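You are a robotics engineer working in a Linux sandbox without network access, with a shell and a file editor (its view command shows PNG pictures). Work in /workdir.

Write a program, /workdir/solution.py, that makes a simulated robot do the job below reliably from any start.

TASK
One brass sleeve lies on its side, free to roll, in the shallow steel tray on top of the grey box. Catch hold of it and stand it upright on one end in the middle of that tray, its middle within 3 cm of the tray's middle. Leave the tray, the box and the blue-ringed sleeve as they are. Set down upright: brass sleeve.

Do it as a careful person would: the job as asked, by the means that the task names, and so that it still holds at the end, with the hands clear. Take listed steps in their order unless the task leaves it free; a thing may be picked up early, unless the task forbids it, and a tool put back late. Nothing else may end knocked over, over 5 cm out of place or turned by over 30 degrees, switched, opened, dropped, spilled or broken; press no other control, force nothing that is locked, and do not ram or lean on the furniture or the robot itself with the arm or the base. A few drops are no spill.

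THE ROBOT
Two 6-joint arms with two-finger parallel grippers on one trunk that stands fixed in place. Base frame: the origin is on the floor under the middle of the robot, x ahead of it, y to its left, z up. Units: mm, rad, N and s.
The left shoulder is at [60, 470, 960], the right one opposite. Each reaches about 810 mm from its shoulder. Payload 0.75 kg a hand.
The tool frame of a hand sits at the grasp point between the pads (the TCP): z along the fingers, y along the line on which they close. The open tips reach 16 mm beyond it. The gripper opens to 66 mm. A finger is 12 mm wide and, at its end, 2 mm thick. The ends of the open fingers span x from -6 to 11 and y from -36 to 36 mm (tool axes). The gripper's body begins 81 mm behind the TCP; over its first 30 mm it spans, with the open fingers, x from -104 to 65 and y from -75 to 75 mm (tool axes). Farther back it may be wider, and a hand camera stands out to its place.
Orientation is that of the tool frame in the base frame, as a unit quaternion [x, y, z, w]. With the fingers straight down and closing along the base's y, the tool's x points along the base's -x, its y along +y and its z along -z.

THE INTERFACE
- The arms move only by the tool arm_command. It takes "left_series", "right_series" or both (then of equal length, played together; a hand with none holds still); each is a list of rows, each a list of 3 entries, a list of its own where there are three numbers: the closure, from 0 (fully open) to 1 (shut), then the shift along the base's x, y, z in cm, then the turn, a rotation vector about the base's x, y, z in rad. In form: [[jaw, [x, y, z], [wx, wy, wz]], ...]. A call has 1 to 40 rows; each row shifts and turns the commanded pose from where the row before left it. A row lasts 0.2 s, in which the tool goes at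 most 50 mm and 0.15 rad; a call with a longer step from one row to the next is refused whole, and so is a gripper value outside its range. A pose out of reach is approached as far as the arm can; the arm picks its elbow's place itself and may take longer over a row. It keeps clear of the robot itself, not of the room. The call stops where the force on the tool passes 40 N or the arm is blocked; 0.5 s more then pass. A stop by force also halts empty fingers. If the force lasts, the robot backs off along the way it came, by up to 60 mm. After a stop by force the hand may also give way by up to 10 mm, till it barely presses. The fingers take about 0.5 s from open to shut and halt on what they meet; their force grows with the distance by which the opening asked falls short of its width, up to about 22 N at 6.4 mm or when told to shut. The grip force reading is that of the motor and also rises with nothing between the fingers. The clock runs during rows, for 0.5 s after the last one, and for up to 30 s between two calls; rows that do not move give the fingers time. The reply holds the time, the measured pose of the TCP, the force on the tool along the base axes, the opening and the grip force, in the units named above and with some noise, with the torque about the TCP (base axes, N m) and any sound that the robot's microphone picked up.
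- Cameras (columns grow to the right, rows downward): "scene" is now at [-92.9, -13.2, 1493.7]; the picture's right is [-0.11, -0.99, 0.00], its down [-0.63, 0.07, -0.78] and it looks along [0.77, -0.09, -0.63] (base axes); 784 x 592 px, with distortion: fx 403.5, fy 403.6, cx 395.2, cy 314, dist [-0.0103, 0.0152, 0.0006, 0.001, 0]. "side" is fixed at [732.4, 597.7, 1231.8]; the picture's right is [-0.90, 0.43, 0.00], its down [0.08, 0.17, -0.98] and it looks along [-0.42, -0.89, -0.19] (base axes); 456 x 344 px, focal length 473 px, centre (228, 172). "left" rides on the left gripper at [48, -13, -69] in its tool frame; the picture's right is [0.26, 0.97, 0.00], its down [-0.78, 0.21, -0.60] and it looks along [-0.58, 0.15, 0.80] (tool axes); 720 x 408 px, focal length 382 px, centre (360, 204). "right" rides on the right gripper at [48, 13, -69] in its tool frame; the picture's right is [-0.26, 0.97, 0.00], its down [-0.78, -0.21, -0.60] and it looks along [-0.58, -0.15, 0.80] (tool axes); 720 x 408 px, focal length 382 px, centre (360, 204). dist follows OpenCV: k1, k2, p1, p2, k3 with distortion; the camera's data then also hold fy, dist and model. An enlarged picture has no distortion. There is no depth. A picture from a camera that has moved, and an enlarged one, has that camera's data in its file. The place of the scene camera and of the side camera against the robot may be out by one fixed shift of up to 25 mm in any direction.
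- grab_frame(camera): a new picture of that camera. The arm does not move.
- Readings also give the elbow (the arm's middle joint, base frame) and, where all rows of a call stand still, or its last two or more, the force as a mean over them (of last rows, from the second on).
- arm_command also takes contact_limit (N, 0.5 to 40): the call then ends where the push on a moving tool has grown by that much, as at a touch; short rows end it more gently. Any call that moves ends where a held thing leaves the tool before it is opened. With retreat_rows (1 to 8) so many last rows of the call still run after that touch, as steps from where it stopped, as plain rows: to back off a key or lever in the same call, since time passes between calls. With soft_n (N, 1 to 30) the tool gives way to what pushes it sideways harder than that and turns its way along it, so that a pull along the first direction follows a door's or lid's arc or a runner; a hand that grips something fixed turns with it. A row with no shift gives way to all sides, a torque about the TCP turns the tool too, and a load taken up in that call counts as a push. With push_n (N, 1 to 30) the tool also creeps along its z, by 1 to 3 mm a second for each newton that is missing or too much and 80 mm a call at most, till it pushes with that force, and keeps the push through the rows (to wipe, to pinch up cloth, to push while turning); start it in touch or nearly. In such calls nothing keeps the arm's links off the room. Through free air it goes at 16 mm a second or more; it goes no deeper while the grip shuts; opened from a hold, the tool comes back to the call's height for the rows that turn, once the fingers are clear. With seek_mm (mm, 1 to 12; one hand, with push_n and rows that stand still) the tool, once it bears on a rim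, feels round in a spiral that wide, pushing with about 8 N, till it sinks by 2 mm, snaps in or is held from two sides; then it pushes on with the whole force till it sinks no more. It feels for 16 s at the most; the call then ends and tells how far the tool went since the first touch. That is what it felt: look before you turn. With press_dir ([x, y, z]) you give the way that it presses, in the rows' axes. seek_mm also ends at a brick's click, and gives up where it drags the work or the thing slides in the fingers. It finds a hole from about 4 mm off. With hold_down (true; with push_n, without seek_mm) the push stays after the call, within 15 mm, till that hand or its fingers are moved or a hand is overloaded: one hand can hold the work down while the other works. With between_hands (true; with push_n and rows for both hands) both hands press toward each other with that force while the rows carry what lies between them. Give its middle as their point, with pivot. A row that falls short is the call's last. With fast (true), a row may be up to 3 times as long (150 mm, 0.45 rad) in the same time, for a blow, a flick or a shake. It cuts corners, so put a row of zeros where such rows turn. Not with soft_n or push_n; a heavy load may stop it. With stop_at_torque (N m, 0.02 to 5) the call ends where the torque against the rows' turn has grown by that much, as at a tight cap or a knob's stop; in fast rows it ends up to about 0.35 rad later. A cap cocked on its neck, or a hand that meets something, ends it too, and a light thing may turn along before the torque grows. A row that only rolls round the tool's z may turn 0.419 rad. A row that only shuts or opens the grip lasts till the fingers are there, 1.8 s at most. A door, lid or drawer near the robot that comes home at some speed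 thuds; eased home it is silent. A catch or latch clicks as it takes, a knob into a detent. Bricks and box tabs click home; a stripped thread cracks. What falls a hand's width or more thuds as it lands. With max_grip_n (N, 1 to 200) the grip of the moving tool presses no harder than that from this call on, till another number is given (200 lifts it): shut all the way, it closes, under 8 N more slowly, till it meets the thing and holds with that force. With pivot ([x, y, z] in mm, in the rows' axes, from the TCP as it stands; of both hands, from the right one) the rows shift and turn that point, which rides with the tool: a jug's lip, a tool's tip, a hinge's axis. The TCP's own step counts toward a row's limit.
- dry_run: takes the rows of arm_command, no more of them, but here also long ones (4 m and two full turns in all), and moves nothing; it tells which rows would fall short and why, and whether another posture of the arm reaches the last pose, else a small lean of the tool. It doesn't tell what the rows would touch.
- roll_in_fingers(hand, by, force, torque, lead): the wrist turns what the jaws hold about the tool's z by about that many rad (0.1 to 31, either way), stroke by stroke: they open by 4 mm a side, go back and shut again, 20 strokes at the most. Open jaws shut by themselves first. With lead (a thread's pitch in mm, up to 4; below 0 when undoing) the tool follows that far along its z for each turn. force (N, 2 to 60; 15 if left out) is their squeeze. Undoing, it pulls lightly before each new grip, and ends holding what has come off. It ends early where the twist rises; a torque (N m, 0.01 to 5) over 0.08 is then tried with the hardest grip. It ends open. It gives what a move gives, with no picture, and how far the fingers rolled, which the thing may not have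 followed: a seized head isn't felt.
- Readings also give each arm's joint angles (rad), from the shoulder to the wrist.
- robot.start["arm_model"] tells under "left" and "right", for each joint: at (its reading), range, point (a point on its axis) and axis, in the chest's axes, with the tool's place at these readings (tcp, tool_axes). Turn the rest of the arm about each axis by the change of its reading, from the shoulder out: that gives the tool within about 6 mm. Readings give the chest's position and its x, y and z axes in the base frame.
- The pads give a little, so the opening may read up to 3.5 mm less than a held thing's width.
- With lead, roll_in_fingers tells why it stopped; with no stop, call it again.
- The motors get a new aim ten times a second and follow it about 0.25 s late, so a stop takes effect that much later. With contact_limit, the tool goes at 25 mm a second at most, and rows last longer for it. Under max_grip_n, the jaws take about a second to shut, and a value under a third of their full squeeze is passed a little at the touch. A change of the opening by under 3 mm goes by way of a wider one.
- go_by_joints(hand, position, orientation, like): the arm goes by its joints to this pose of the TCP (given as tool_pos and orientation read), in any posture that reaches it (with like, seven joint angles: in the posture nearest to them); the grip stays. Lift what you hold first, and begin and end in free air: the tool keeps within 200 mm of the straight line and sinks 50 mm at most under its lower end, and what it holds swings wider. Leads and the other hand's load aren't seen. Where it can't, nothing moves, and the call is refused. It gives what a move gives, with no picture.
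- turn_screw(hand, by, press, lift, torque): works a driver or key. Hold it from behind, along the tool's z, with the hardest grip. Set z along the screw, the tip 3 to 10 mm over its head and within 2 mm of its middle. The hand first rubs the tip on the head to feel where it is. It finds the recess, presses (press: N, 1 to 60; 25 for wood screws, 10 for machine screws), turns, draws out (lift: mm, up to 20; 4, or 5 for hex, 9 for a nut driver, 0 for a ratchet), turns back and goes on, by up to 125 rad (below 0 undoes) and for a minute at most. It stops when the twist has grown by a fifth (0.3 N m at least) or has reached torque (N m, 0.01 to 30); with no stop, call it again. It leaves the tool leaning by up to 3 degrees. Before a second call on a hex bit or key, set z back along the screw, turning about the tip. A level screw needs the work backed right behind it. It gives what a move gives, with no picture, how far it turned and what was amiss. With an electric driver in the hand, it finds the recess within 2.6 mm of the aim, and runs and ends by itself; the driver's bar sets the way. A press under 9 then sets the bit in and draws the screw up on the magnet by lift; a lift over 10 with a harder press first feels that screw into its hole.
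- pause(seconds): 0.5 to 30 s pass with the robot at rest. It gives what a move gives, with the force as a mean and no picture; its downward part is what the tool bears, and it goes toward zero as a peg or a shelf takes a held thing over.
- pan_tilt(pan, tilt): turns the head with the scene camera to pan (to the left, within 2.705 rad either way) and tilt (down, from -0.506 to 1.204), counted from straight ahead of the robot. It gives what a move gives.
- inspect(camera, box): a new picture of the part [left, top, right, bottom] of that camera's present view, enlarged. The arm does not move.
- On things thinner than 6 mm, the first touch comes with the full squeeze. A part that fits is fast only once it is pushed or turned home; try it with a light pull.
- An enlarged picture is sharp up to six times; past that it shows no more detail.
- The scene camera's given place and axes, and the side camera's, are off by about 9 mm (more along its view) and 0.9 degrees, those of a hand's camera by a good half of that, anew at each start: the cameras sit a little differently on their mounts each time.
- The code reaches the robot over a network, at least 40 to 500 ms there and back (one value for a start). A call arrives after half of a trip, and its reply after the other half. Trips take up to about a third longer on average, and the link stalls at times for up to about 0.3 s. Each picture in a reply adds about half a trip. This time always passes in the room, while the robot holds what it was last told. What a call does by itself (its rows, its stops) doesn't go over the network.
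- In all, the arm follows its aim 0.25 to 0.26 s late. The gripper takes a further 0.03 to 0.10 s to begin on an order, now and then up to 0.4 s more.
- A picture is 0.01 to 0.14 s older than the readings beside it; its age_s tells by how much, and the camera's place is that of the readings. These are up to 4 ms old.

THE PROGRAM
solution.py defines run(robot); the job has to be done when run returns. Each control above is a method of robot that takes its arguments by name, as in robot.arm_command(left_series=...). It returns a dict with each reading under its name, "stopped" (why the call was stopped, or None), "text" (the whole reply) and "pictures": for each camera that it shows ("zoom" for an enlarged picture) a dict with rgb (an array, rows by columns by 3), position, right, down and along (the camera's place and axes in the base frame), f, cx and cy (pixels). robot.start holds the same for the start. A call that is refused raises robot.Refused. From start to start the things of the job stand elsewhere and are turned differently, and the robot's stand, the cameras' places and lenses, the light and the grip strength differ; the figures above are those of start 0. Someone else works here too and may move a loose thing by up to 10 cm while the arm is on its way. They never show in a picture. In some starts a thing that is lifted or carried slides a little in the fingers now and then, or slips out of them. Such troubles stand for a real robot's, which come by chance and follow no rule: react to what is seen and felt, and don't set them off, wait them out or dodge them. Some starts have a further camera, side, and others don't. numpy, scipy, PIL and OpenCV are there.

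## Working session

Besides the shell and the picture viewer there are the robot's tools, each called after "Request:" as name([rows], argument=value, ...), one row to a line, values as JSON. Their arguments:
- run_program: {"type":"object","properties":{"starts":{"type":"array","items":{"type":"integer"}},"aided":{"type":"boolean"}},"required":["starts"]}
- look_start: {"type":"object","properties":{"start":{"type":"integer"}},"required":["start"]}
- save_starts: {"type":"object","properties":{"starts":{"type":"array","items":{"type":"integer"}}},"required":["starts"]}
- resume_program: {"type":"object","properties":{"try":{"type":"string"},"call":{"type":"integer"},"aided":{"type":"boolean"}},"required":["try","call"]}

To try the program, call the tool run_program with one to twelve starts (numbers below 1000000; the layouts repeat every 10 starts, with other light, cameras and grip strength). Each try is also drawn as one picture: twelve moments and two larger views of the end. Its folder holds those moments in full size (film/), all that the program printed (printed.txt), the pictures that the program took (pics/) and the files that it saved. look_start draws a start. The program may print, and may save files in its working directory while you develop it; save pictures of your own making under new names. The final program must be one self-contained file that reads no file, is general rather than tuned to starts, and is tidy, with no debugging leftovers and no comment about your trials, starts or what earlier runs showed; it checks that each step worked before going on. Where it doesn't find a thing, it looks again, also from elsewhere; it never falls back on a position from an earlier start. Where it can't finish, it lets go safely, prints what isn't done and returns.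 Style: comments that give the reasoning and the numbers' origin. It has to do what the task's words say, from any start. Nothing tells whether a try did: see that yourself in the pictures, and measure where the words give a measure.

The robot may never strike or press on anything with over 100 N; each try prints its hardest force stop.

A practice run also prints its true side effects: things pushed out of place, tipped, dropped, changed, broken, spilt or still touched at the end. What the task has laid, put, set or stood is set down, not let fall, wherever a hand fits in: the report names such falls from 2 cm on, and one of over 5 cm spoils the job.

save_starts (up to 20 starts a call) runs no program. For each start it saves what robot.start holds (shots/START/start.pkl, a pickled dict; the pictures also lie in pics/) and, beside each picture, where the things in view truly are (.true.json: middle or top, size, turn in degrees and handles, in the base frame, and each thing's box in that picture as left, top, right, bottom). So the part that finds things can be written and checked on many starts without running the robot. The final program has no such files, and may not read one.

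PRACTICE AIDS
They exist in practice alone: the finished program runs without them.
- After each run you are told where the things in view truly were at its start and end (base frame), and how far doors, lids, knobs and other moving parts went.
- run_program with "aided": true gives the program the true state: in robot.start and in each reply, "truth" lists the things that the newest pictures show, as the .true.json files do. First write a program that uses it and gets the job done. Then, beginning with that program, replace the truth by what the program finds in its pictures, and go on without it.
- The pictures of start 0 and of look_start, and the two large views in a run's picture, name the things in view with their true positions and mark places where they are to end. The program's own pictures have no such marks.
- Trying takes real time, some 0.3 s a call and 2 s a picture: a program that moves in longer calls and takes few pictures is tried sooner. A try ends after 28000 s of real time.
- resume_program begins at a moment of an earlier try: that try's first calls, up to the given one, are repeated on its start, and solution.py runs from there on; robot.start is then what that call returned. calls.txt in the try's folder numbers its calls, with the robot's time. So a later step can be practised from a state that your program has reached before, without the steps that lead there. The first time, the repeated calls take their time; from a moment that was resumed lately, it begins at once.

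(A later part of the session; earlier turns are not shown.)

```bash
cd /workdir && ls && ls runs | tail -20 && wc -l src/* && cat src/1_head.py src/2_vision.py
```

```text
ana.py
build.py
dev.py
exp1.py
kin.py
lib.py
mont.py
near_cases.pkl
pics
runs
short.py
shots
solution.py
src
src_old
start0
summ.py
t_blob.py
t_finger.py
t_near.py
t_near2.py
t_near3.py
t_plan.py
t_ridge.py
t_tray.py
t_tray2.py
t_tray3.py
t_vis.py
tab.py
009_start13
009_start14
009_start15
009_start17
009_start3
009_start8
009_start9
010_start8
011_start10
011_start11
011_start12
011_start13
011_start14
011_start15
011_start17
011_start18
011_start19
011_start20
011_start21
011_start9
  145 src/1_head.py
  339 src/2_vision.py
  164 src/3_arm.py
  119 src/4_plan.py
  203 src/5_job.py
  970 total
"""Stand the brass sleeve upright in the middle of the steel tray.

The arms cannot reach the tray with the fingers straight down, and a level hand
would lie on the tray's rim. So the hand grips the lying sleeve across its
diameter with the fingers sloping at about 45 degrees: half a turn of the wrist
then brings the sleeve upright, with the fingers at the same slope.

The head camera finds tray and sleeve and judges the result. All that needs
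millimetres is measured by the hand's camera against the fingertips and the
tray's rim, since neither the cameras' mounts nor the arm's readings are exact.

Units are mm and rad. Points in a picture are complex: column + 1j * row.
"""
import itertools
from typing import NamedTuple

import cv2
import numpy as np
from scipy.optimize import least_squares
from scipy.spatial.transform import Rotation

UP = np.array([0.0, 0.0, 1.0])
LEVEL = np.array([1.0, 1.0, 0.0])
DEGREE = np.pi / 180

# The sleeve measures 53.4 x 67 mm and has a bore of 40 mm.
RADIUS, BORE_RADIUS, HALF_LENGTH = 26.7, 20.0, 33.5

# The tray measures 190 x 215 mm outside. These give the middle line of its rim,
# from the middle of its floor.
RIM_HALF = np.array([94.0, 106.5])
RIM_HEIGHT = 18.0

# From the gripper's data: the full opening, and the tips' reach beyond the TCP.
OPEN_GAP, TIP_Z = 66.0, 16.0

# The opening may read 3.5 mm less than what is held; below that the sleeve is gone.
LEAST_GRIP = 2 * RADIUS - 5


class Setback(Exception):
    """A step has not worked; the job goes on from a fresh look."""


# ---------------------------------------------------------------- geometry

def length(vector):
    return float(np.linalg.norm(vector))


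def unit(vectors):
    return vectors / np.maximum(np.linalg.norm(vectors, axis=-1, keepdims=True), 1e-9)


def rotation(vectors):
    return Rotation.from_rotvec(vectors).as_matrix()


def rotation_vector(matrix):
    return Rotation.from_matrix(matrix).as_rotvec()


class Pose(NamedTuple):
    """A frame, or a stack of frames: its origin, and its axes as columns."""
    place: np.ndarray
    axes: np.ndarray

    def carry(self, points):
        """Where points that are given in this frame lie."""
        return points @ np.swapaxes(self.axes, -1, -2) + self.place[..., None, :]

    def outward(self, thing):
        """A pose or sleeve that is given in this frame, as seen from outside."""
        return type(thing)(self.place + self.axes @ thing[0], self.axes @ thing[1])

    def inward(self, thing):
        """A pose or sleeve as seen from this frame."""
        return type(thing)(self.axes.T @ (thing[0] - self.place), self.axes.T @ thing[1])

    def shifted(self, shift):
        return Pose(self.place + shift, self.axes)

    def pick(self, index):
        return Pose(self.place[index], self.axes[index])


class Sleeve(NamedTuple):
    middle: np.ndarray
    axis: np.ndarray

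    @property
    def tilt(self):
        return np.arccos(min(abs(self.axis[2]), 1))

    @property
    def upright(self):
        return self.tilt < 45 * DEGREE

    @property
    def bottom(self):
        """Height of its lowest point."""
        return self.middle[2] - HALF_LENGTH * np.cos(self.tilt) - RADIUS * np.sin(self.tilt)


def finger_section(gap, side, back):
    """Corners of a finger's cross-section, `back` mm behind its tip (tool frame).

    They come as inner -x, inner +x, outer +x, outer -x. The taper is that of
    the fingers' outline in the hand cameras' pictures.
    """
    half_width = 5.0 + 0.26 * back
    inner, outer = gap / 2 + 0.06 * back, gap / 2 + 2.2 + 0.32 * back
    corners = (-half_width, inner), (half_width, inner), (half_width, outer), (-half_width, outer)
    return np.array([[x, side * y, TIP_Z - back] for x, y in corners])


def finger(gap, side):
    return np.vstack([finger_section(gap, side, back) for back in range(0, 71, 5)])


def rounded_rectangle(half, corner, height):
    """A closed line of 99 even steps around the tray's middle."""
    points = []
    for quarter, signs in enumerate([(1, 1), (-1, 1), (-1, -1), (1, -1)]):
        for angle in (quarter + np.linspace(0, 1, 5)) * np.pi / 2:
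            points.append((half - corner) * signs + corner * np.array([np.cos(angle), np.sin(angle)]))
    points = np.array(points + points[:1])
    run = np.r_[0, np.cumsum(np.linalg.norm(np.diff(points, axis=0), axis=1))]
    even = np.linspace(0, run[-1], 100)
    return np.c_[np.interp(even, run, points[:, 0]), np.interp(even, run, points[:, 1]),
                 np.full(even.size, height)]


# The tray gleams where its steel bends: along the rim, and along the foot of its walls.
RIM = rounded_rectangle(RIM_HALF, 12, RIM_HEIGHT - 1.5)
FOOT = rounded_rectangle(RIM_HALF - 3, 6, 1.5)

# What of a hand may meet the tray (tool frame): the fingers, open and on the
# sleeve; then the corners of their rails, of the camera and of the housing.
HAND = np.vstack([finger(gap, side) for gap in (OPEN_GAP, 2 * RADIUS) for side in (1, -1)]
                 + [[x, side * y, z] for side in (1, -1) for x, y, z in (
                     (30, 75, -81), (-30, 75, -81), (58, 25, -61), (68, 25, -79),
                     (-105, 21, -96), (-117, 21, -122))])


# ------------------------------------------------------------------ seeing
# Each thing is found by moving a model of it until the model's lines lie on
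# lines of the picture. A "field" holds, for each pixel, a complex number with
# the strength (about 1 at best) and the direction of the line there.

def blur(image, sigma):
    if np.iscomplexobj(image):
        return blur(image.real, sigma) + 1j * blur(image.imag, sigma)
    return cv2.GaussianBlur(np.ascontiguousarray(image, np.float32), (0, 0), sigma)


def widen(field, sigma):
    """A field whose lines, 3 px wide, are felt from afar with the same strength."""
    return blur(field, sigma) * np.float32(sigma / 1.3) if sigma else field


def dilate(image, size):
    return cv2.dilate(image.astype(np.float32), np.ones((size, size), np.uint8))


def gradient(image):
    down, right = np.gradient(image)
    return right + 1j * down


def sample(image, points):
    """The image at these points (a 2-D array); zero outside the picture."""
    if np.iscomplexobj(image):
        pairs = np.ascontiguousarray(image, np.complex64).view(np.float32)
        return sample(pairs.reshape(*image.shape, 2), points).view(np.complex64)[..., 0]
    return cv2.remap(np.asarray(image, np.float32), points.real.astype(np.float32),
                     points.imag.astype(np.float32), cv2.INTER_LINEAR)


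def support(field, paths, order):
    """How many pixels of each path run along lines of the field.

    Order 1 is for borders that have an inside, order 2 for lines that may be
    run either way (their field holds twice the angle); order 0 ignores direction.
    """
    steps = np.diff(paths.astype(np.complex64), axis=-1)
    lengths = np.abs(steps) + np.float32(1e-6)
    values = sample(field, paths[:, :-1] + steps / 2)
    return ((np.conj(values) * (steps / lengths) ** order).real * lengths).sum(axis=-1)


def grid(*values):
    return np.array(list(itertools.product(*values)), float)


def best_of(score, candidates, count):
    values = np.concatenate([score(candidates[first:first + 2000])
                             for first in range(0, len(candidates), 2000)])
    return candidates[np.argsort(-values)[:count]]


def climb(score, starts, spread):
    """Climb from each start to its summit by an evolution strategy.

    Each cloud of trials takes on the shape of its best steps, so it follows the
    narrow ridges along which, say, distance and tilt make up for each other.
    """
    rounds, brood, parents = 15, 108, 18
    random = np.random.default_rng(0)
    middles = np.array(starts, float)
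    count, size = middles.shape
    shapes = np.tile(np.diag(np.square(spread)), (count, 1, 1))
    for _ in range(rounds):
        steps = random.standard_normal((count, brood, size))
        steps = steps @ np.linalg.cholesky(shapes).swapaxes(1, 2)
        values = score((middles[:, None] + steps).reshape(-1, size)).reshape(count, brood)
        best = np.take_along_axis(steps, np.argsort(-values)[:, :parents, None], axis=1)
        shapes = 0.5 * shapes + 0.55 * best.swapaxes(1, 2) @ best / parents
        middles += best.mean(axis=1)
    return middles


def refine(scores, trials, spread, keep):
    """The best parameters (as one row), found under ever sharper scores.

    `spread` is about the trials' spacing; the best `keep` of them are followed up.
    """
    for score in scores:
        trials = climb(score, best_of(score, trials, keep), spread)
        spread, keep = 0.6 * np.array(spread), max(keep // 2, 2)
    return best_of(scores[-1], trials, 1)


def camera_pose(picture):
    axes = np.array([picture["right"], picture["down"], picture["along"]], float)
    return Pose(np.array(picture["position"], float), axes.T)


class View:
    """A picture, and the pose of its camera in the frame that we measure in."""

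    def __init__(self, picture, camera):
        self.camera = camera
        self.focal = picture["f"]
        self.centre = picture["cx"] - 0.5 + 1j * (picture["cy"] - 0.5)
        self.colour = blur(np.asarray(picture["rgb"]), 1.1)
        self.light = np.log(self.colour.mean(axis=2) + 20)
        self.free = np.ones(self.light.shape, np.float32)

    def project(self, points):
        local = (points - self.camera.place) @ self.camera.axes
        scale = self.focal / np.maximum(local[..., 2], 5)
        return self.centre + scale * (local[..., 0] + 1j * local[..., 1])

    def ray(self, pixel):
        slope = (pixel - self.centre) / self.focal
        return self.camera.axes @ unit(np.array([slope.real, slope.imag, 1]))

    def hide(self, points):
        """Leave out the part of the picture that a convex body covers."""
        pixels = self.project(points)
        hull = cv2.convexHull(np.c_[pixels.real, pixels.imag].round().astype(np.int32))
        cv2.fillConvexPoly(self.free, hull, 0)
        cv2.polylines(self.free, [hull], True, 0, 9)

    def yellowness(self):
        """Log of red and green over blue: about 0.2 on brass and 0 on grey.

        Most of any picture is grey, so its median gives the colour cast.
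        """
        yellow = np.log(self.colour + 8) @ np.array([0.6, 0.4, -1], np.float32)
        usable = (self.colour.max(axis=2) < 245) & (self.light >= np.median(self.light))
        return yellow - np.median(yellow[usable] if usable.any() else yellow)

    def brass_borders(self):
        """Field of order 1. A burnt-out highlight has no colour and makes no border."""
        brass = np.clip(self.yellowness(), 0, 0.22) / 0.18
        unburnt = np.clip((250 - self.colour.min(axis=2)) / 20, 0, 1)
        return 3.3j * gradient(blur(brass, 0.7)) * unburnt * self.free

    def edges(self):
        """Field of order 2, in which a faint edge counts nearly as a strong one."""
        slope = gradient(self.light)
        return -(slope / (dilate(np.abs(slope), 7) + 0.008)) ** 2 * self.free

    def bright_lines(self):
        """Field of order 2: thin lines that are brighter than both their sides."""
        bend = gradient(gradient(blur(self.light, 1.0)))
        twice = bend / (np.abs(bend) + 1e-9)
        across = 4j * np.sqrt(twice)
        rows, columns = np.indices(self.light.shape)
        pixels = columns + 1j * rows
        sides = np.maximum(sample(self.light, pixels + across), sample(self.light, pixels - across))
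        height = np.maximum(self.light - sides - 0.005, 0)
        return twice * height / (dilate(height, 5) + 0.03) * self.free


def fit_camera_shift(view):
    """How far a hand's camera sits off its given place, from the open fingertips.

    The view is in the tool's frame. The mount is off by about 5 mm; its half
    degree of turn comes to under 1 mm at the fingers and is taken up by the shift.
    """
    outlines = np.array([np.r_[finger_section(OPEN_GAP, side, 20)[:1],
                               finger_section(OPEN_GAP, side, 0)[:3],
                               finger_section(OPEN_GAP, side, 20)[2:3]][::side]
                         for side in (1, -1)])
    outlines = np.concatenate([np.linspace(outlines[:, k], outlines[:, k + 1], steps, axis=1)
                               for k, steps in enumerate((10, 8, 2, 10))], axis=1)
    slope = gradient(view.light)
    sharp = 1j * slope / (dilate(np.abs(slope), 9) + 0.03)

    def scorer(field):
        return lambda shifts: sum(support(field, view.project(line - shifts[:, None]), 1)
                                  for line in outlines)

    trials = grid(*[np.arange(-16, 17, 2)] * 3)
    shift = refine([scorer(widen(sharp, sigma)) for sigma in (5, 0)], trials, [1.2] * 3, 6)
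    return shift[0], scorer(sharp)(shift)[0] / np.abs(np.diff(view.project(outlines - shift))).sum()


def fit_tray(view, guess, anchor, shift_doubts, turn_doubts):
    """The tray's pose from its gleaming lines, and the share of the rim that fits.

    The doubts are three shifts, and three turns about the anchor, by each of
    which the guess may well be off.
    """
    sharp = view.bright_lines()
    # The near wall hides its own foot.
    eye = guess.inward(view.camera).place
    hidden = np.cross(np.diff(FOOT, axis=0), eye - FOOT[:-1])[:, 2] < 0
    order = np.roll(np.arange(hidden.size), -np.argmax(hidden))
    foot = FOOT[order[~hidden[order]]]

    def poses(changes):
        turns = rotation(changes[:, 3:] @ turn_doubts)
        return Pose(anchor + changes[:, :3] @ shift_doubts + turns @ (guess.place - anchor),
                    turns @ guess.axes)

    def scorer(field, stride):
        def score(changes):
            trays = poses(changes)
            on_rim, on_foot = (support(field, view.project(trays.carry(line[::stride])), 2)
                               for line in (RIM, foot))
            # Straying by one doubt costs as much as 6 px of line: enough to settle
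            # what the picture leaves open, too little to outweigh what it shows.
            return on_rim + 0.5 * on_foot - 6 * (changes ** 2).sum(axis=1)
        return score

    scores = [scorer(widen(sharp, 4.5), 3), scorer(widen(sharp, 2.2), 1), scorer(sharp, 1)]
    trials = np.random.default_rng(0).standard_normal((60000, 6))
    spread = np.r_[4 / np.linalg.norm(shift_doubts, axis=1), 0.02 / np.linalg.norm(turn_doubts, axis=1)]
    tray = poses(refine(scores, trials, np.minimum(spread, 1), 24))
    rim = view.project(tray.carry(RIM))
    return tray.pick(0), support(sharp, rim, 2)[0] / max(support(view.free, rim, 0)[0], 200)


class SleeveFinder:
    """Fits the sleeve's outline to the brass in a view, and its bore to the edges.

    The bore matters: seen from above at a slant, a standing sleeve and one that
    lies end-on have nearly the same outline.
    """

    def __init__(self, view):
        self.view = view
        self.borders, self.edges = view.brass_borders(), view.edges()

    def lines(self, sleeves, count):
        """Outlines; and of the nearer end: how well it shows, its edge and its bore."""
        to_eye = self.view.camera.place - sleeves.middle
        along = (to_eye * sleeves.axis).sum(axis=1, keepdims=True)
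        across = to_eye - along * sleeves.axis
        axis = np.where(along < 0, -sleeves.axis, sleeves.axis)
        frames = Pose(sleeves.middle,
                      np.stack([unit(across), np.cross(axis, unit(across)), axis], axis=2))

        def drawn(angle, radius, height):
            parts = np.broadcast_arrays(radius * np.cos(angle), radius * np.sin(angle), height)
            return self.view.project(frames.carry(np.stack(parts, axis=-1)))

        # The line of sight grazes the mantle at this angle from its nearest line.
        distance = np.linalg.norm(across, axis=1, keepdims=True)
        graze = np.arccos(RADIUS / np.maximum(distance, RADIUS))
        end_slope = (np.abs(along) - HALF_LENGTH) / np.maximum(distance, 1)
        run = np.linspace(-1, 1, count)
        near_arc = np.where(end_slope > 0, np.pi + (np.pi - graze) * run, -graze * run)
        outline = np.hstack([drawn(graze * run, RADIUS, -HALF_LENGTH),
                             drawn(graze, RADIUS, HALF_LENGTH * run),
                             drawn(near_arc, RADIUS, HALF_LENGTH),
                             drawn(-graze, RADIUS, -HALF_LENGTH * run)])
        bore = drawn(np.linspace(-np.pi, np.pi, 2 * count), BORE_RADIUS, HALF_LENGTH)
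        # Seen nearly edge-on, the end's lines fall together and must not count thrice.
        end_shows = np.clip((end_slope[:, 0] - 0.15) / 0.3, 0, 1)
        return outline, end_shows, drawn(graze * run, RADIUS, HALF_LENGTH), bore

    def scorer(self, model, sigma):
        """Score for the parameters of a model, which gives sleeves and their penalties."""
        borders, edges = widen(self.borders, sigma), widen(self.edges, sigma)

        def score(parameters):
            sleeves, penalty = model(parameters)
            outline, end_shows, end_edge, bore = self.lines(sleeves, 10 if sigma else 22)
            inner = end_shows * (support(edges, end_edge, 2) + support(edges, bore, 2))
            return (support(borders, outline, 1) + 0.4 * (support(edges, outline, 2) + inner)
                    - penalty)
        return score

    def fit(self, model, trials, spread):
        """The model's best sleeve and its score; `spread` is the trials' spacing."""
        distance = length(model(trials)[0].middle.mean(axis=0) - self.view.camera.place)
        coarse = max(3.0, 2.5 * self.view.focal / distance)
        scores = [self.scorer(model, sigma) for sigma in (coarse, coarse / 2.5, 0)]
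        best = refine(scores, trials, spread, 8)
        sleeves = model(best)[0]
        return Sleeve(sleeves.middle[0], sleeves.axis[0]), scores[-1](best)[0]

    def share(self, sleeve):
        """The share of this sleeve's visible outline that lies on a border of brass."""
        outline = self.lines(Sleeve(sleeve.middle[None], sleeve.axis[None]), 40)[0]
        visible = max(support(self.view.free, outline, 0)[0], np.abs(np.diff(outline)).sum() / 3)
        return support(widen(self.borders, 2.5), outline, 1)[0] / visible

    def in_tray(self, tray):
        """The sleeve lying or standing anywhere on the tray's floor."""
        def lying(values):
            x, y, heading = values.T
            middles = tray.carry(np.c_[x, y, np.full_like(x, RADIUS)])
            return Sleeve(middles, np.c_[np.cos(heading), np.sin(heading)] @ tray.axes.T[:2]), 0

        def standing(values):
            middles = tray.carry(np.c_[values, np.full(len(values), HALF_LENGTH)])
            return Sleeve(middles, np.tile(tray.axes[:, 2], (len(values), 1))), 0

        xs, ys = (np.arange(20 - half, half - 19, 5) for half in RIM_HALF)
        headings = np.arange(0, 180, 15) * DEGREE
        fits = (self.fit(lying, grid(xs, ys, headings), [3, 3, 0.1]),
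                self.fit(standing, grid(xs, ys), [3, 3]))
        return max(fits, key=lambda fit: fit[1])[0]

    def near(self, guess, distance):
        """The sleeve in any pose within about this distance and 6 degrees of the guess."""
        doubt = np.array([distance] * 3 + [0.1] * 2)
        sideways = np.linalg.svd(guess.axis[None])[2][1:]

        def model(changes):
            sleeves = Sleeve(guess.middle + changes[:, :3],
                             unit(guess.axis + changes[:, 3:] @ sideways))
            return sleeves, 4 * ((changes / doubt) ** 2).sum(axis=1)

        trials = np.random.default_rng(0).standard_normal((8000, 5)) * doubt
        return self.fit(model, trials, [2, 2, 2, 0.04, 0.04])[0]

    def in_fingers(self, before):
        """The held sleeve (tool frame). The pads let it slide and swivel in their plane only."""
        def model(values):
            swivel, skew = values[:, 3:].T
            sleeves = Sleeve(values[:, :3], unit(np.c_[np.sin(swivel), skew, np.cos(swivel)]))
            slide = np.linalg.norm(sleeves.middle - before.middle, axis=1)
            return sleeves, slide + 4 * ((values[:, 1] / 1.5) ** 2 + (skew / 0.03) ** 2)

        trials = grid(np.arange(-32, 33, 4), [0], np.arange(-24, 41, 4),
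                      np.arange(0, 180, 7.5) * DEGREE, [0])
        return self.fit(model, trials, [2.5, 1, 2.5, 0.07, 0.02])[0]


def brass_patches(view):
    """Rough places of the patches of brass in a wide view, the nearest first."""
    yellow = view.yellowness()
    # Yellow paint and warning signs reach far over 0.5; dark parts have no sure colour.
    brass = ((yellow > 0.11) & (yellow < 0.5) & (view.colour.mean(axis=2) > 35)).astype(np.uint8)
    # Drop specks, then bridge the highlight that runs along the mantle.
    brass = cv2.morphologyEx(brass, cv2.MORPH_OPEN, np.ones((3, 3), np.uint8))
    brass = cv2.morphologyEx(brass, cv2.MORPH_CLOSE, np.ones((11, 11), np.uint8))
    patches = []
    for contour in cv2.findContours(brass, cv2.RETR_EXTERNAL, cv2.CHAIN_APPROX_SIMPLE)[0]:
        (column, row), sides, _ = cv2.minAreaRect(contour)
        ray = view.ray(column + 1j * row)
        # However it lies, the sleeve's narrowest width is its diameter. Its
        # flanks mirror the grey tray, which takes a pixel off either side.
        depth = 2 * RADIUS * view.focal / (min(sides) + 2.5)
        if max(sides) < 2.5 * min(sides):
            patches.append(view.camera.place + ray * depth / (ray @ view.camera.axes[:, 2]))
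    return sorted(patches, key=lambda place: length(place - view.camera.place))
```

```bash
cd /workdir && cat src/3_arm.py src/4_plan.py
```

```text
# ------------------------------------------------------------------ moving

SHOULDER, ELBOW, WRIST, ROLL = 1, 2, 4, 5

# Lengths of a row, which lasts 0.2 s.
BRISK, CAREFUL, SLOW = 30.0, 10.0, 4.0


class Arm:
    """One arm with its hand and camera, steered by its joints.

    The joints are soft and stick, so the aim of each leads it by a little. Every
    move keeps that lead, and the readings tell what is left to correct. The
    shoulder sticks most (0.03 to 0.05 rad, or 2 to 3 cm of height at the hand),
    so the fine moves leave it where it is.
    """

    def __init__(self, robot, side):
        self.robot, self.side = robot, side
        start = robot.start
        model = {key: np.array(value) for key, value in start["arm_model"][side].items()}
        chest = Pose(np.array(start["chest position"]), np.array(start["chest axes"]).T)
        self.real = np.linalg.norm(model["axis"], axis=1) > 0.5  # One of the seven is a filler.
        self.first_joints = model["at"][self.real]
        self.first_pose = chest.outward(Pose(model["tcp"], model["tool_axes"].T))
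        self.pivots = chest.carry(model["point"][self.real])
        self.hinges = model["axis"][self.real] @ chest.axes.T

        upper_arm, forearm = np.diff(self.pivots[[SHOULDER, ELBOW, WRIST]], axis=0)
        self.span = length(upper_arm) + length(forearm)
        self.hand_length = length(self.first_pose.place - self.pivots[WRIST])
        # Elbow and wrist stay 0.25 rad short of straight, where the posture could flip.
        self.low, self.high = model["range"][self.real].T
        self.low[ELBOW] = self.first_joints[ELBOW] - np.arccos(unit(upper_arm) @ unit(forearm)) + 0.25
        self.low[WRIST] = 0.25

        tool = Pose(np.array(start[side + "_tool_pos"]),
                    Rotation.from_quat(start[side + "_orientation"]).as_matrix())
        self.given_mount = self.mount = tool.inward(camera_pose(start["pictures"][side]))
        self.skew = np.eye(3)  # Turns the tool's axes as read into the true ones.
        self.closure, self.holding, self.parked = 0, False, False
        self.read(start)
        self.aim, self.lead = self.joints, np.zeros(6)

    def read(self, reply):
        self.joints = np.array(reply[self.side + "_joint angles"])[self.real]
        self.opening = reply[self.side + "_opening"]

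    @property
    def pose(self):
        return self.forward(self.joints)

    def forward(self, joints):
        place, axes = self.first_pose
        turns = rotation(self.hinges * (joints - self.first_joints)[:, None])
        for pivot, turn in zip(self.pivots[::-1], turns[::-1]):
            place, axes = pivot + turn @ (place - pivot), turn @ axes
        return Pose(place, self.skew @ axes)

    def stretch(self, pose):
        """The share of its span that the arm needs for this pose of the tool."""
        wrist = pose.place - self.hand_length * pose.axes[:, 2] @ self.skew
        return length(wrist - self.pivots[SHOULDER]) / self.span

    def solve(self, goal, seed, keep_shoulder=False):
        """The joints that come nearest to the goal; its place counts before its slope."""
        free = [joint for joint in range(ROLL) if joint != SHOULDER or not keep_shoulder]
        joints = np.clip(seed, self.low + 1e-3, self.high - 1e-3)

        def miss(values):
            joints[free] = values
            pose = self.forward(joints)
            return np.r_[pose.place - goal.place, 20 * (pose.axes[:, 2] - goal.axes[:, 2])]

        joints[free] = least_squares(miss, joints[free], xtol=1e-4,
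                                     bounds=(self.low[free], self.high[free])).x
        joints[ROLL] = 0
        x, y, _ = goal.axes[:, 0] @ self.forward(joints).axes
        joints[ROLL] = np.arctan2(y, x) * np.sign(self.hinges[ROLL] @ self.first_pose.axes[:, 2])
        return np.clip(joints, self.low, self.high)

    def command(self, rows):
        """Play the rows; tell whether all of them ran."""
        for first in range(0, len(rows), 40):
            reply = self.robot.arm_command(**{self.side + "_series": rows[first:first + 40]})
            self.read(reply)
            if reply["stopped"]:
                self.aim = self.joints  # After a stop, rows count from where the arm is.
            if self.holding and self.opening < LEAST_GRIP:
                self.holding = False
                raise Setback("the sleeve slipped out of the fingers")
            if reply["stopped"]:
                return False
        return True

    def row(self, shift=np.zeros(3), turn=np.zeros(3)):
        return [self.closure, (shift / 10).tolist(), (turn @ self.skew).tolist()]

    def straight_way(self, target):
        """Joints on the way to the target joints that keep the TCP on a straight line."""
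        begin, change = self.pose.place, target - self.joints
        shift = self.forward(target).place - begin
        count = int(max(length(shift) / 30, np.abs(change).max() / 0.25)) + 1
        for part in np.arange(1, count) / count:
            seed = self.joints + part * change
            yield self.solve(Pose(begin + part * shift, self.forward(seed).axes), seed,
                             keep_shoulder=self.holding or abs(change[SHOULDER]) < 0.1)
        yield target

    def travel(self, target, pace):
        """Go to these joints. Friction alone can read as 40 N, so a stop is tried twice more."""
        for _ in range(3):
            aims = [self.aim] + [joints + self.lead for joints in self.straight_way(target)]
            poses = [self.forward(aim) for aim in aims]
            rows = []
            for before, after in zip(poses, poses[1:]):
                shift, turn = after.place - before.place, rotation_vector(after.axes @ before.axes.T)
                count = int(max(length(shift) / pace, length(turn) / 0.14)) + 1
                rows += [self.row(shift / count, turn / count)] * count
            self.aim, self.parked = aims[-1], False
            if self.command(rows + [self.row()]):
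                self.lead = self.aim - self.joints
                return
        raise Setback(f"the {self.side} arm is blocked")

    def nudge(self, goal, pace):
        self.travel(self.solve(goal, self.joints, keep_shoulder=True), pace)

    def settle(self, goal, pace, tolerance):
        """Nudge the tool till it reads within the tolerance of the goal."""
        for _ in range(6):
            if length(self.pose.place - goal.place) < tolerance:
                return
            self.nudge(goal, pace)
        if length(self.pose.place - goal.place) > tolerance + 5:
            raise Setback(f"the {self.side} hand does not get to its goal")

    def reach(self, goal, pace, tolerance):
        self.travel(self.solve(goal, self.joints), pace)
        self.settle(goal, pace, tolerance)

    def park(self):
        """Go beside the head camera's view of the bench, at the height the hands start at."""
        if not self.parked:
            place = np.array([270, 290 * np.sign(self.pivots[SHOULDER, 1]), 1140])
            self.reach(Pose(place, np.diag([-1.0, 1.0, -1.0])), BRISK, 40)
            self.parked = True

    def set_jaws(self, *closures):
        """Step the jaws through these closures, then give them 0.6 s to come to rest."""
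        rows = []
        for self.closure in closures:
            rows.append(self.row())
        self.command(rows + [self.row()] * 3)

    def picture(self):
        return self.robot.grab_frame(camera=self.side)["pictures"][self.side]

    def view(self, picture, tool):
        """The hand camera's view without the fingers, in a frame where the tool has this pose."""
        view = View(picture, tool.outward(self.mount))
        for side in (1, -1):
            view.hide(tool.carry(finger(self.opening, side)))
        return view
# ---------------------------------------------------------------- planning

# The pads take the sleeve this far from its middle, toward the end that is to be
# on top. Its weight (5.5 N) then swivels it toward upright, if at all.
GRIP_OFFSET = 10.0

# Height of the carried sleeve's middle over the tray's floor. Tilted, it reaches
# 43 mm below its middle; the rest is room for the arm's sag.
CARRY_HEIGHT = 58.0


def hand_axes(heading, slope, lean=0.0):
    """Fingers along the heading and sloping down, camera on top; then leant about the heading."""
    down = rotation(heading * lean) @ -UP
    z = np.cos(slope) * heading + np.sin(slope) * down
    x = np.sin(slope) * heading - np.cos(slope) * down
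    return np.c_[x, np.cross(z, x), z]


class Grip(NamedTuple):
    heading: np.ndarray
    slope: float
    lean: float

    def pose(self, sleeve, standoff=0.0):
        """The tool's pose on this sleeve, or so far back along the way to it."""
        if sleeve.upright:
            heading, place = self.heading, sleeve.middle + GRIP_OFFSET * UP
        else:
            heading = unit(sleeve.axis * LEVEL) * np.sign(sleeve.axis @ self.heading)
            place = sleeve.middle - GRIP_OFFSET * heading
        # Coming in at 60 degrees, the hand clears the rim and keeps the sleeve in sight.
        way = hand_axes(heading, 60 * DEGREE, self.lean)[:, 2]
        return Pose(place - standoff * way, hand_axes(heading, self.slope, self.lean))


def clearance(pose, tray):
    """How near the hand comes to the tray. All outside the rim counts as being as high as it."""
    points = tray.inward(pose).carry(HAND)
    inside = (RIM_HALF - 2 - np.abs(points[:, :2])).min(axis=1)
    above = points[:, 2] - RIM_HEIGHT
    to_rim = np.where((inside > 0) & (above > 0), np.hypot(inside, above), np.maximum(inside, above))
    return min(to_rim.min(), points[:, 2].min())


def strain(arm, pose, tray):
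    """A cost that rises as the hand nears the tray and the arm nears its full span.

    It is 0 with 8 mm and 5 % to spare, and 25 with no room or 1 % to spare. The
    span is taken 25 mm higher up, since the sleeve is to be carried there.
    """
    tight = max(8 - clearance(pose, tray), 0) / 1.6
    stretched = max(arm.stretch(pose.shifted(25 * UP)) - 0.95, 0) / 0.008
    return tight ** 2 + stretched ** 2


def standing_pose(held, tray, heading, tilt=0.0):
    """The tool's pose that stands the held sleeve in the tray's middle, leaning by the tilt."""
    down = held.axis if held.axis[2] > 0 else -held.axis
    ahead = unit(np.array([0, 0, 1]) - down[2] * down)
    across = np.cross(-UP, heading)
    axes = (rotation(across * tilt) @ np.c_[heading, across, -UP]
            @ np.array([ahead, np.cross(down, ahead), down]))
    sleeve = Sleeve(axes @ held.middle, axes @ held.axis)
    return Pose(tray.place - sleeve.middle * LEVEL - sleeve.bottom * UP, axes)


def outward_heading(arm, place):
    """The heading that takes the hand farthest: straight away from its shoulder."""
    return unit((place - arm.pivots[SHOULDER]) * LEVEL)


def choose_grip(arms, tray, sleeve):
    """The arm and grip that serve best both to take the sleeve and to set it down."""
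    options = []
    for arm in arms:
        if sleeve.upright:
            headings = rotation(np.outer([-0.7, -0.45, 0.45, 0.7], UP)) @ outward_heading(arm, sleeve.middle)
            leans, best_slope = [0.0], 35 * DEGREE
        else:
            headings = np.outer([1, -1], unit(sleeve.axis * LEVEL))
            leans, best_slope = np.arange(-24, 25, 3) * DEGREE, 48 * DEGREE
        for grip in itertools.starmap(Grip, itertools.product(headings, np.arange(27, 64, 3) * DEGREE, leans)):
            taking = grip.pose(sleeve)
            standing = standing_pose(taking.inward(sleeve), tray, outward_heading(arm, tray.place))
            cost = (strain(arm, taking, tray) + min(strain(arm, standing, tray), 25)
                    + ((grip.slope - best_slope) ** 2 + grip.lean ** 2) / (8 * DEGREE) ** 2)
            if clearance(taking, tray) > -1 and arm.stretch(taking) < 0.99:
                options.append((cost, arm, grip))
    for _, arm, grip in sorted(options, key=lambda option: option[0]):
        # The wrist must have some roll left for the corrections on the way.
        if abs(arm.solve(grip.pose(sleeve), arm.joints)[ROLL]) < arm.high[ROLL] - 0.2:
            return arm, grip
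    raise Setback("neither hand can grip the sleeve where it lies")


def choose_stand(arm, tray, held):
    """The tool's pose for setting the held sleeve down, and the joints that hold it over there.

    The sleeve is round, so the hand may point any way. It points as nearly
    outward as it can without the shoulder having to turn back under the load.
    """
    outward = outward_heading(arm, tray.place)
    # If the sleeve has swivelled too far to be held upright, it is set down
    # leaning; it rights itself from any tilt under atan(26.7 / 33.5) = 38 degrees.
    tilt = min(np.arange(-50, 51, 2) * DEGREE, key=lambda tilt: (
        (tilt / (5 * DEGREE)) ** 2 + strain(arm, standing_pose(held, tray, outward, tilt), tray)))
    present_side = np.copysign(1, np.cross(outward, arm.pose.axes[:, 2])[2])
    choice, joints = None, arm.joints
    for swing in np.arange(0, 80, 3) * DEGREE:
        pose = standing_pose(held, tray, rotation(present_side * swing * UP) @ outward, tilt)
        pose = pose.shifted((tray.place[2] + CARRY_HEIGHT - pose.outward(held).middle[2]) * UP)
        if choice and arm.stretch(pose) > 0.985:
            break
        joints = arm.solve(pose, joints)
        choice = pose
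        if joints[SHOULDER] > arm.joints[SHOULDER] - 0.005:
            break
    return choice
```

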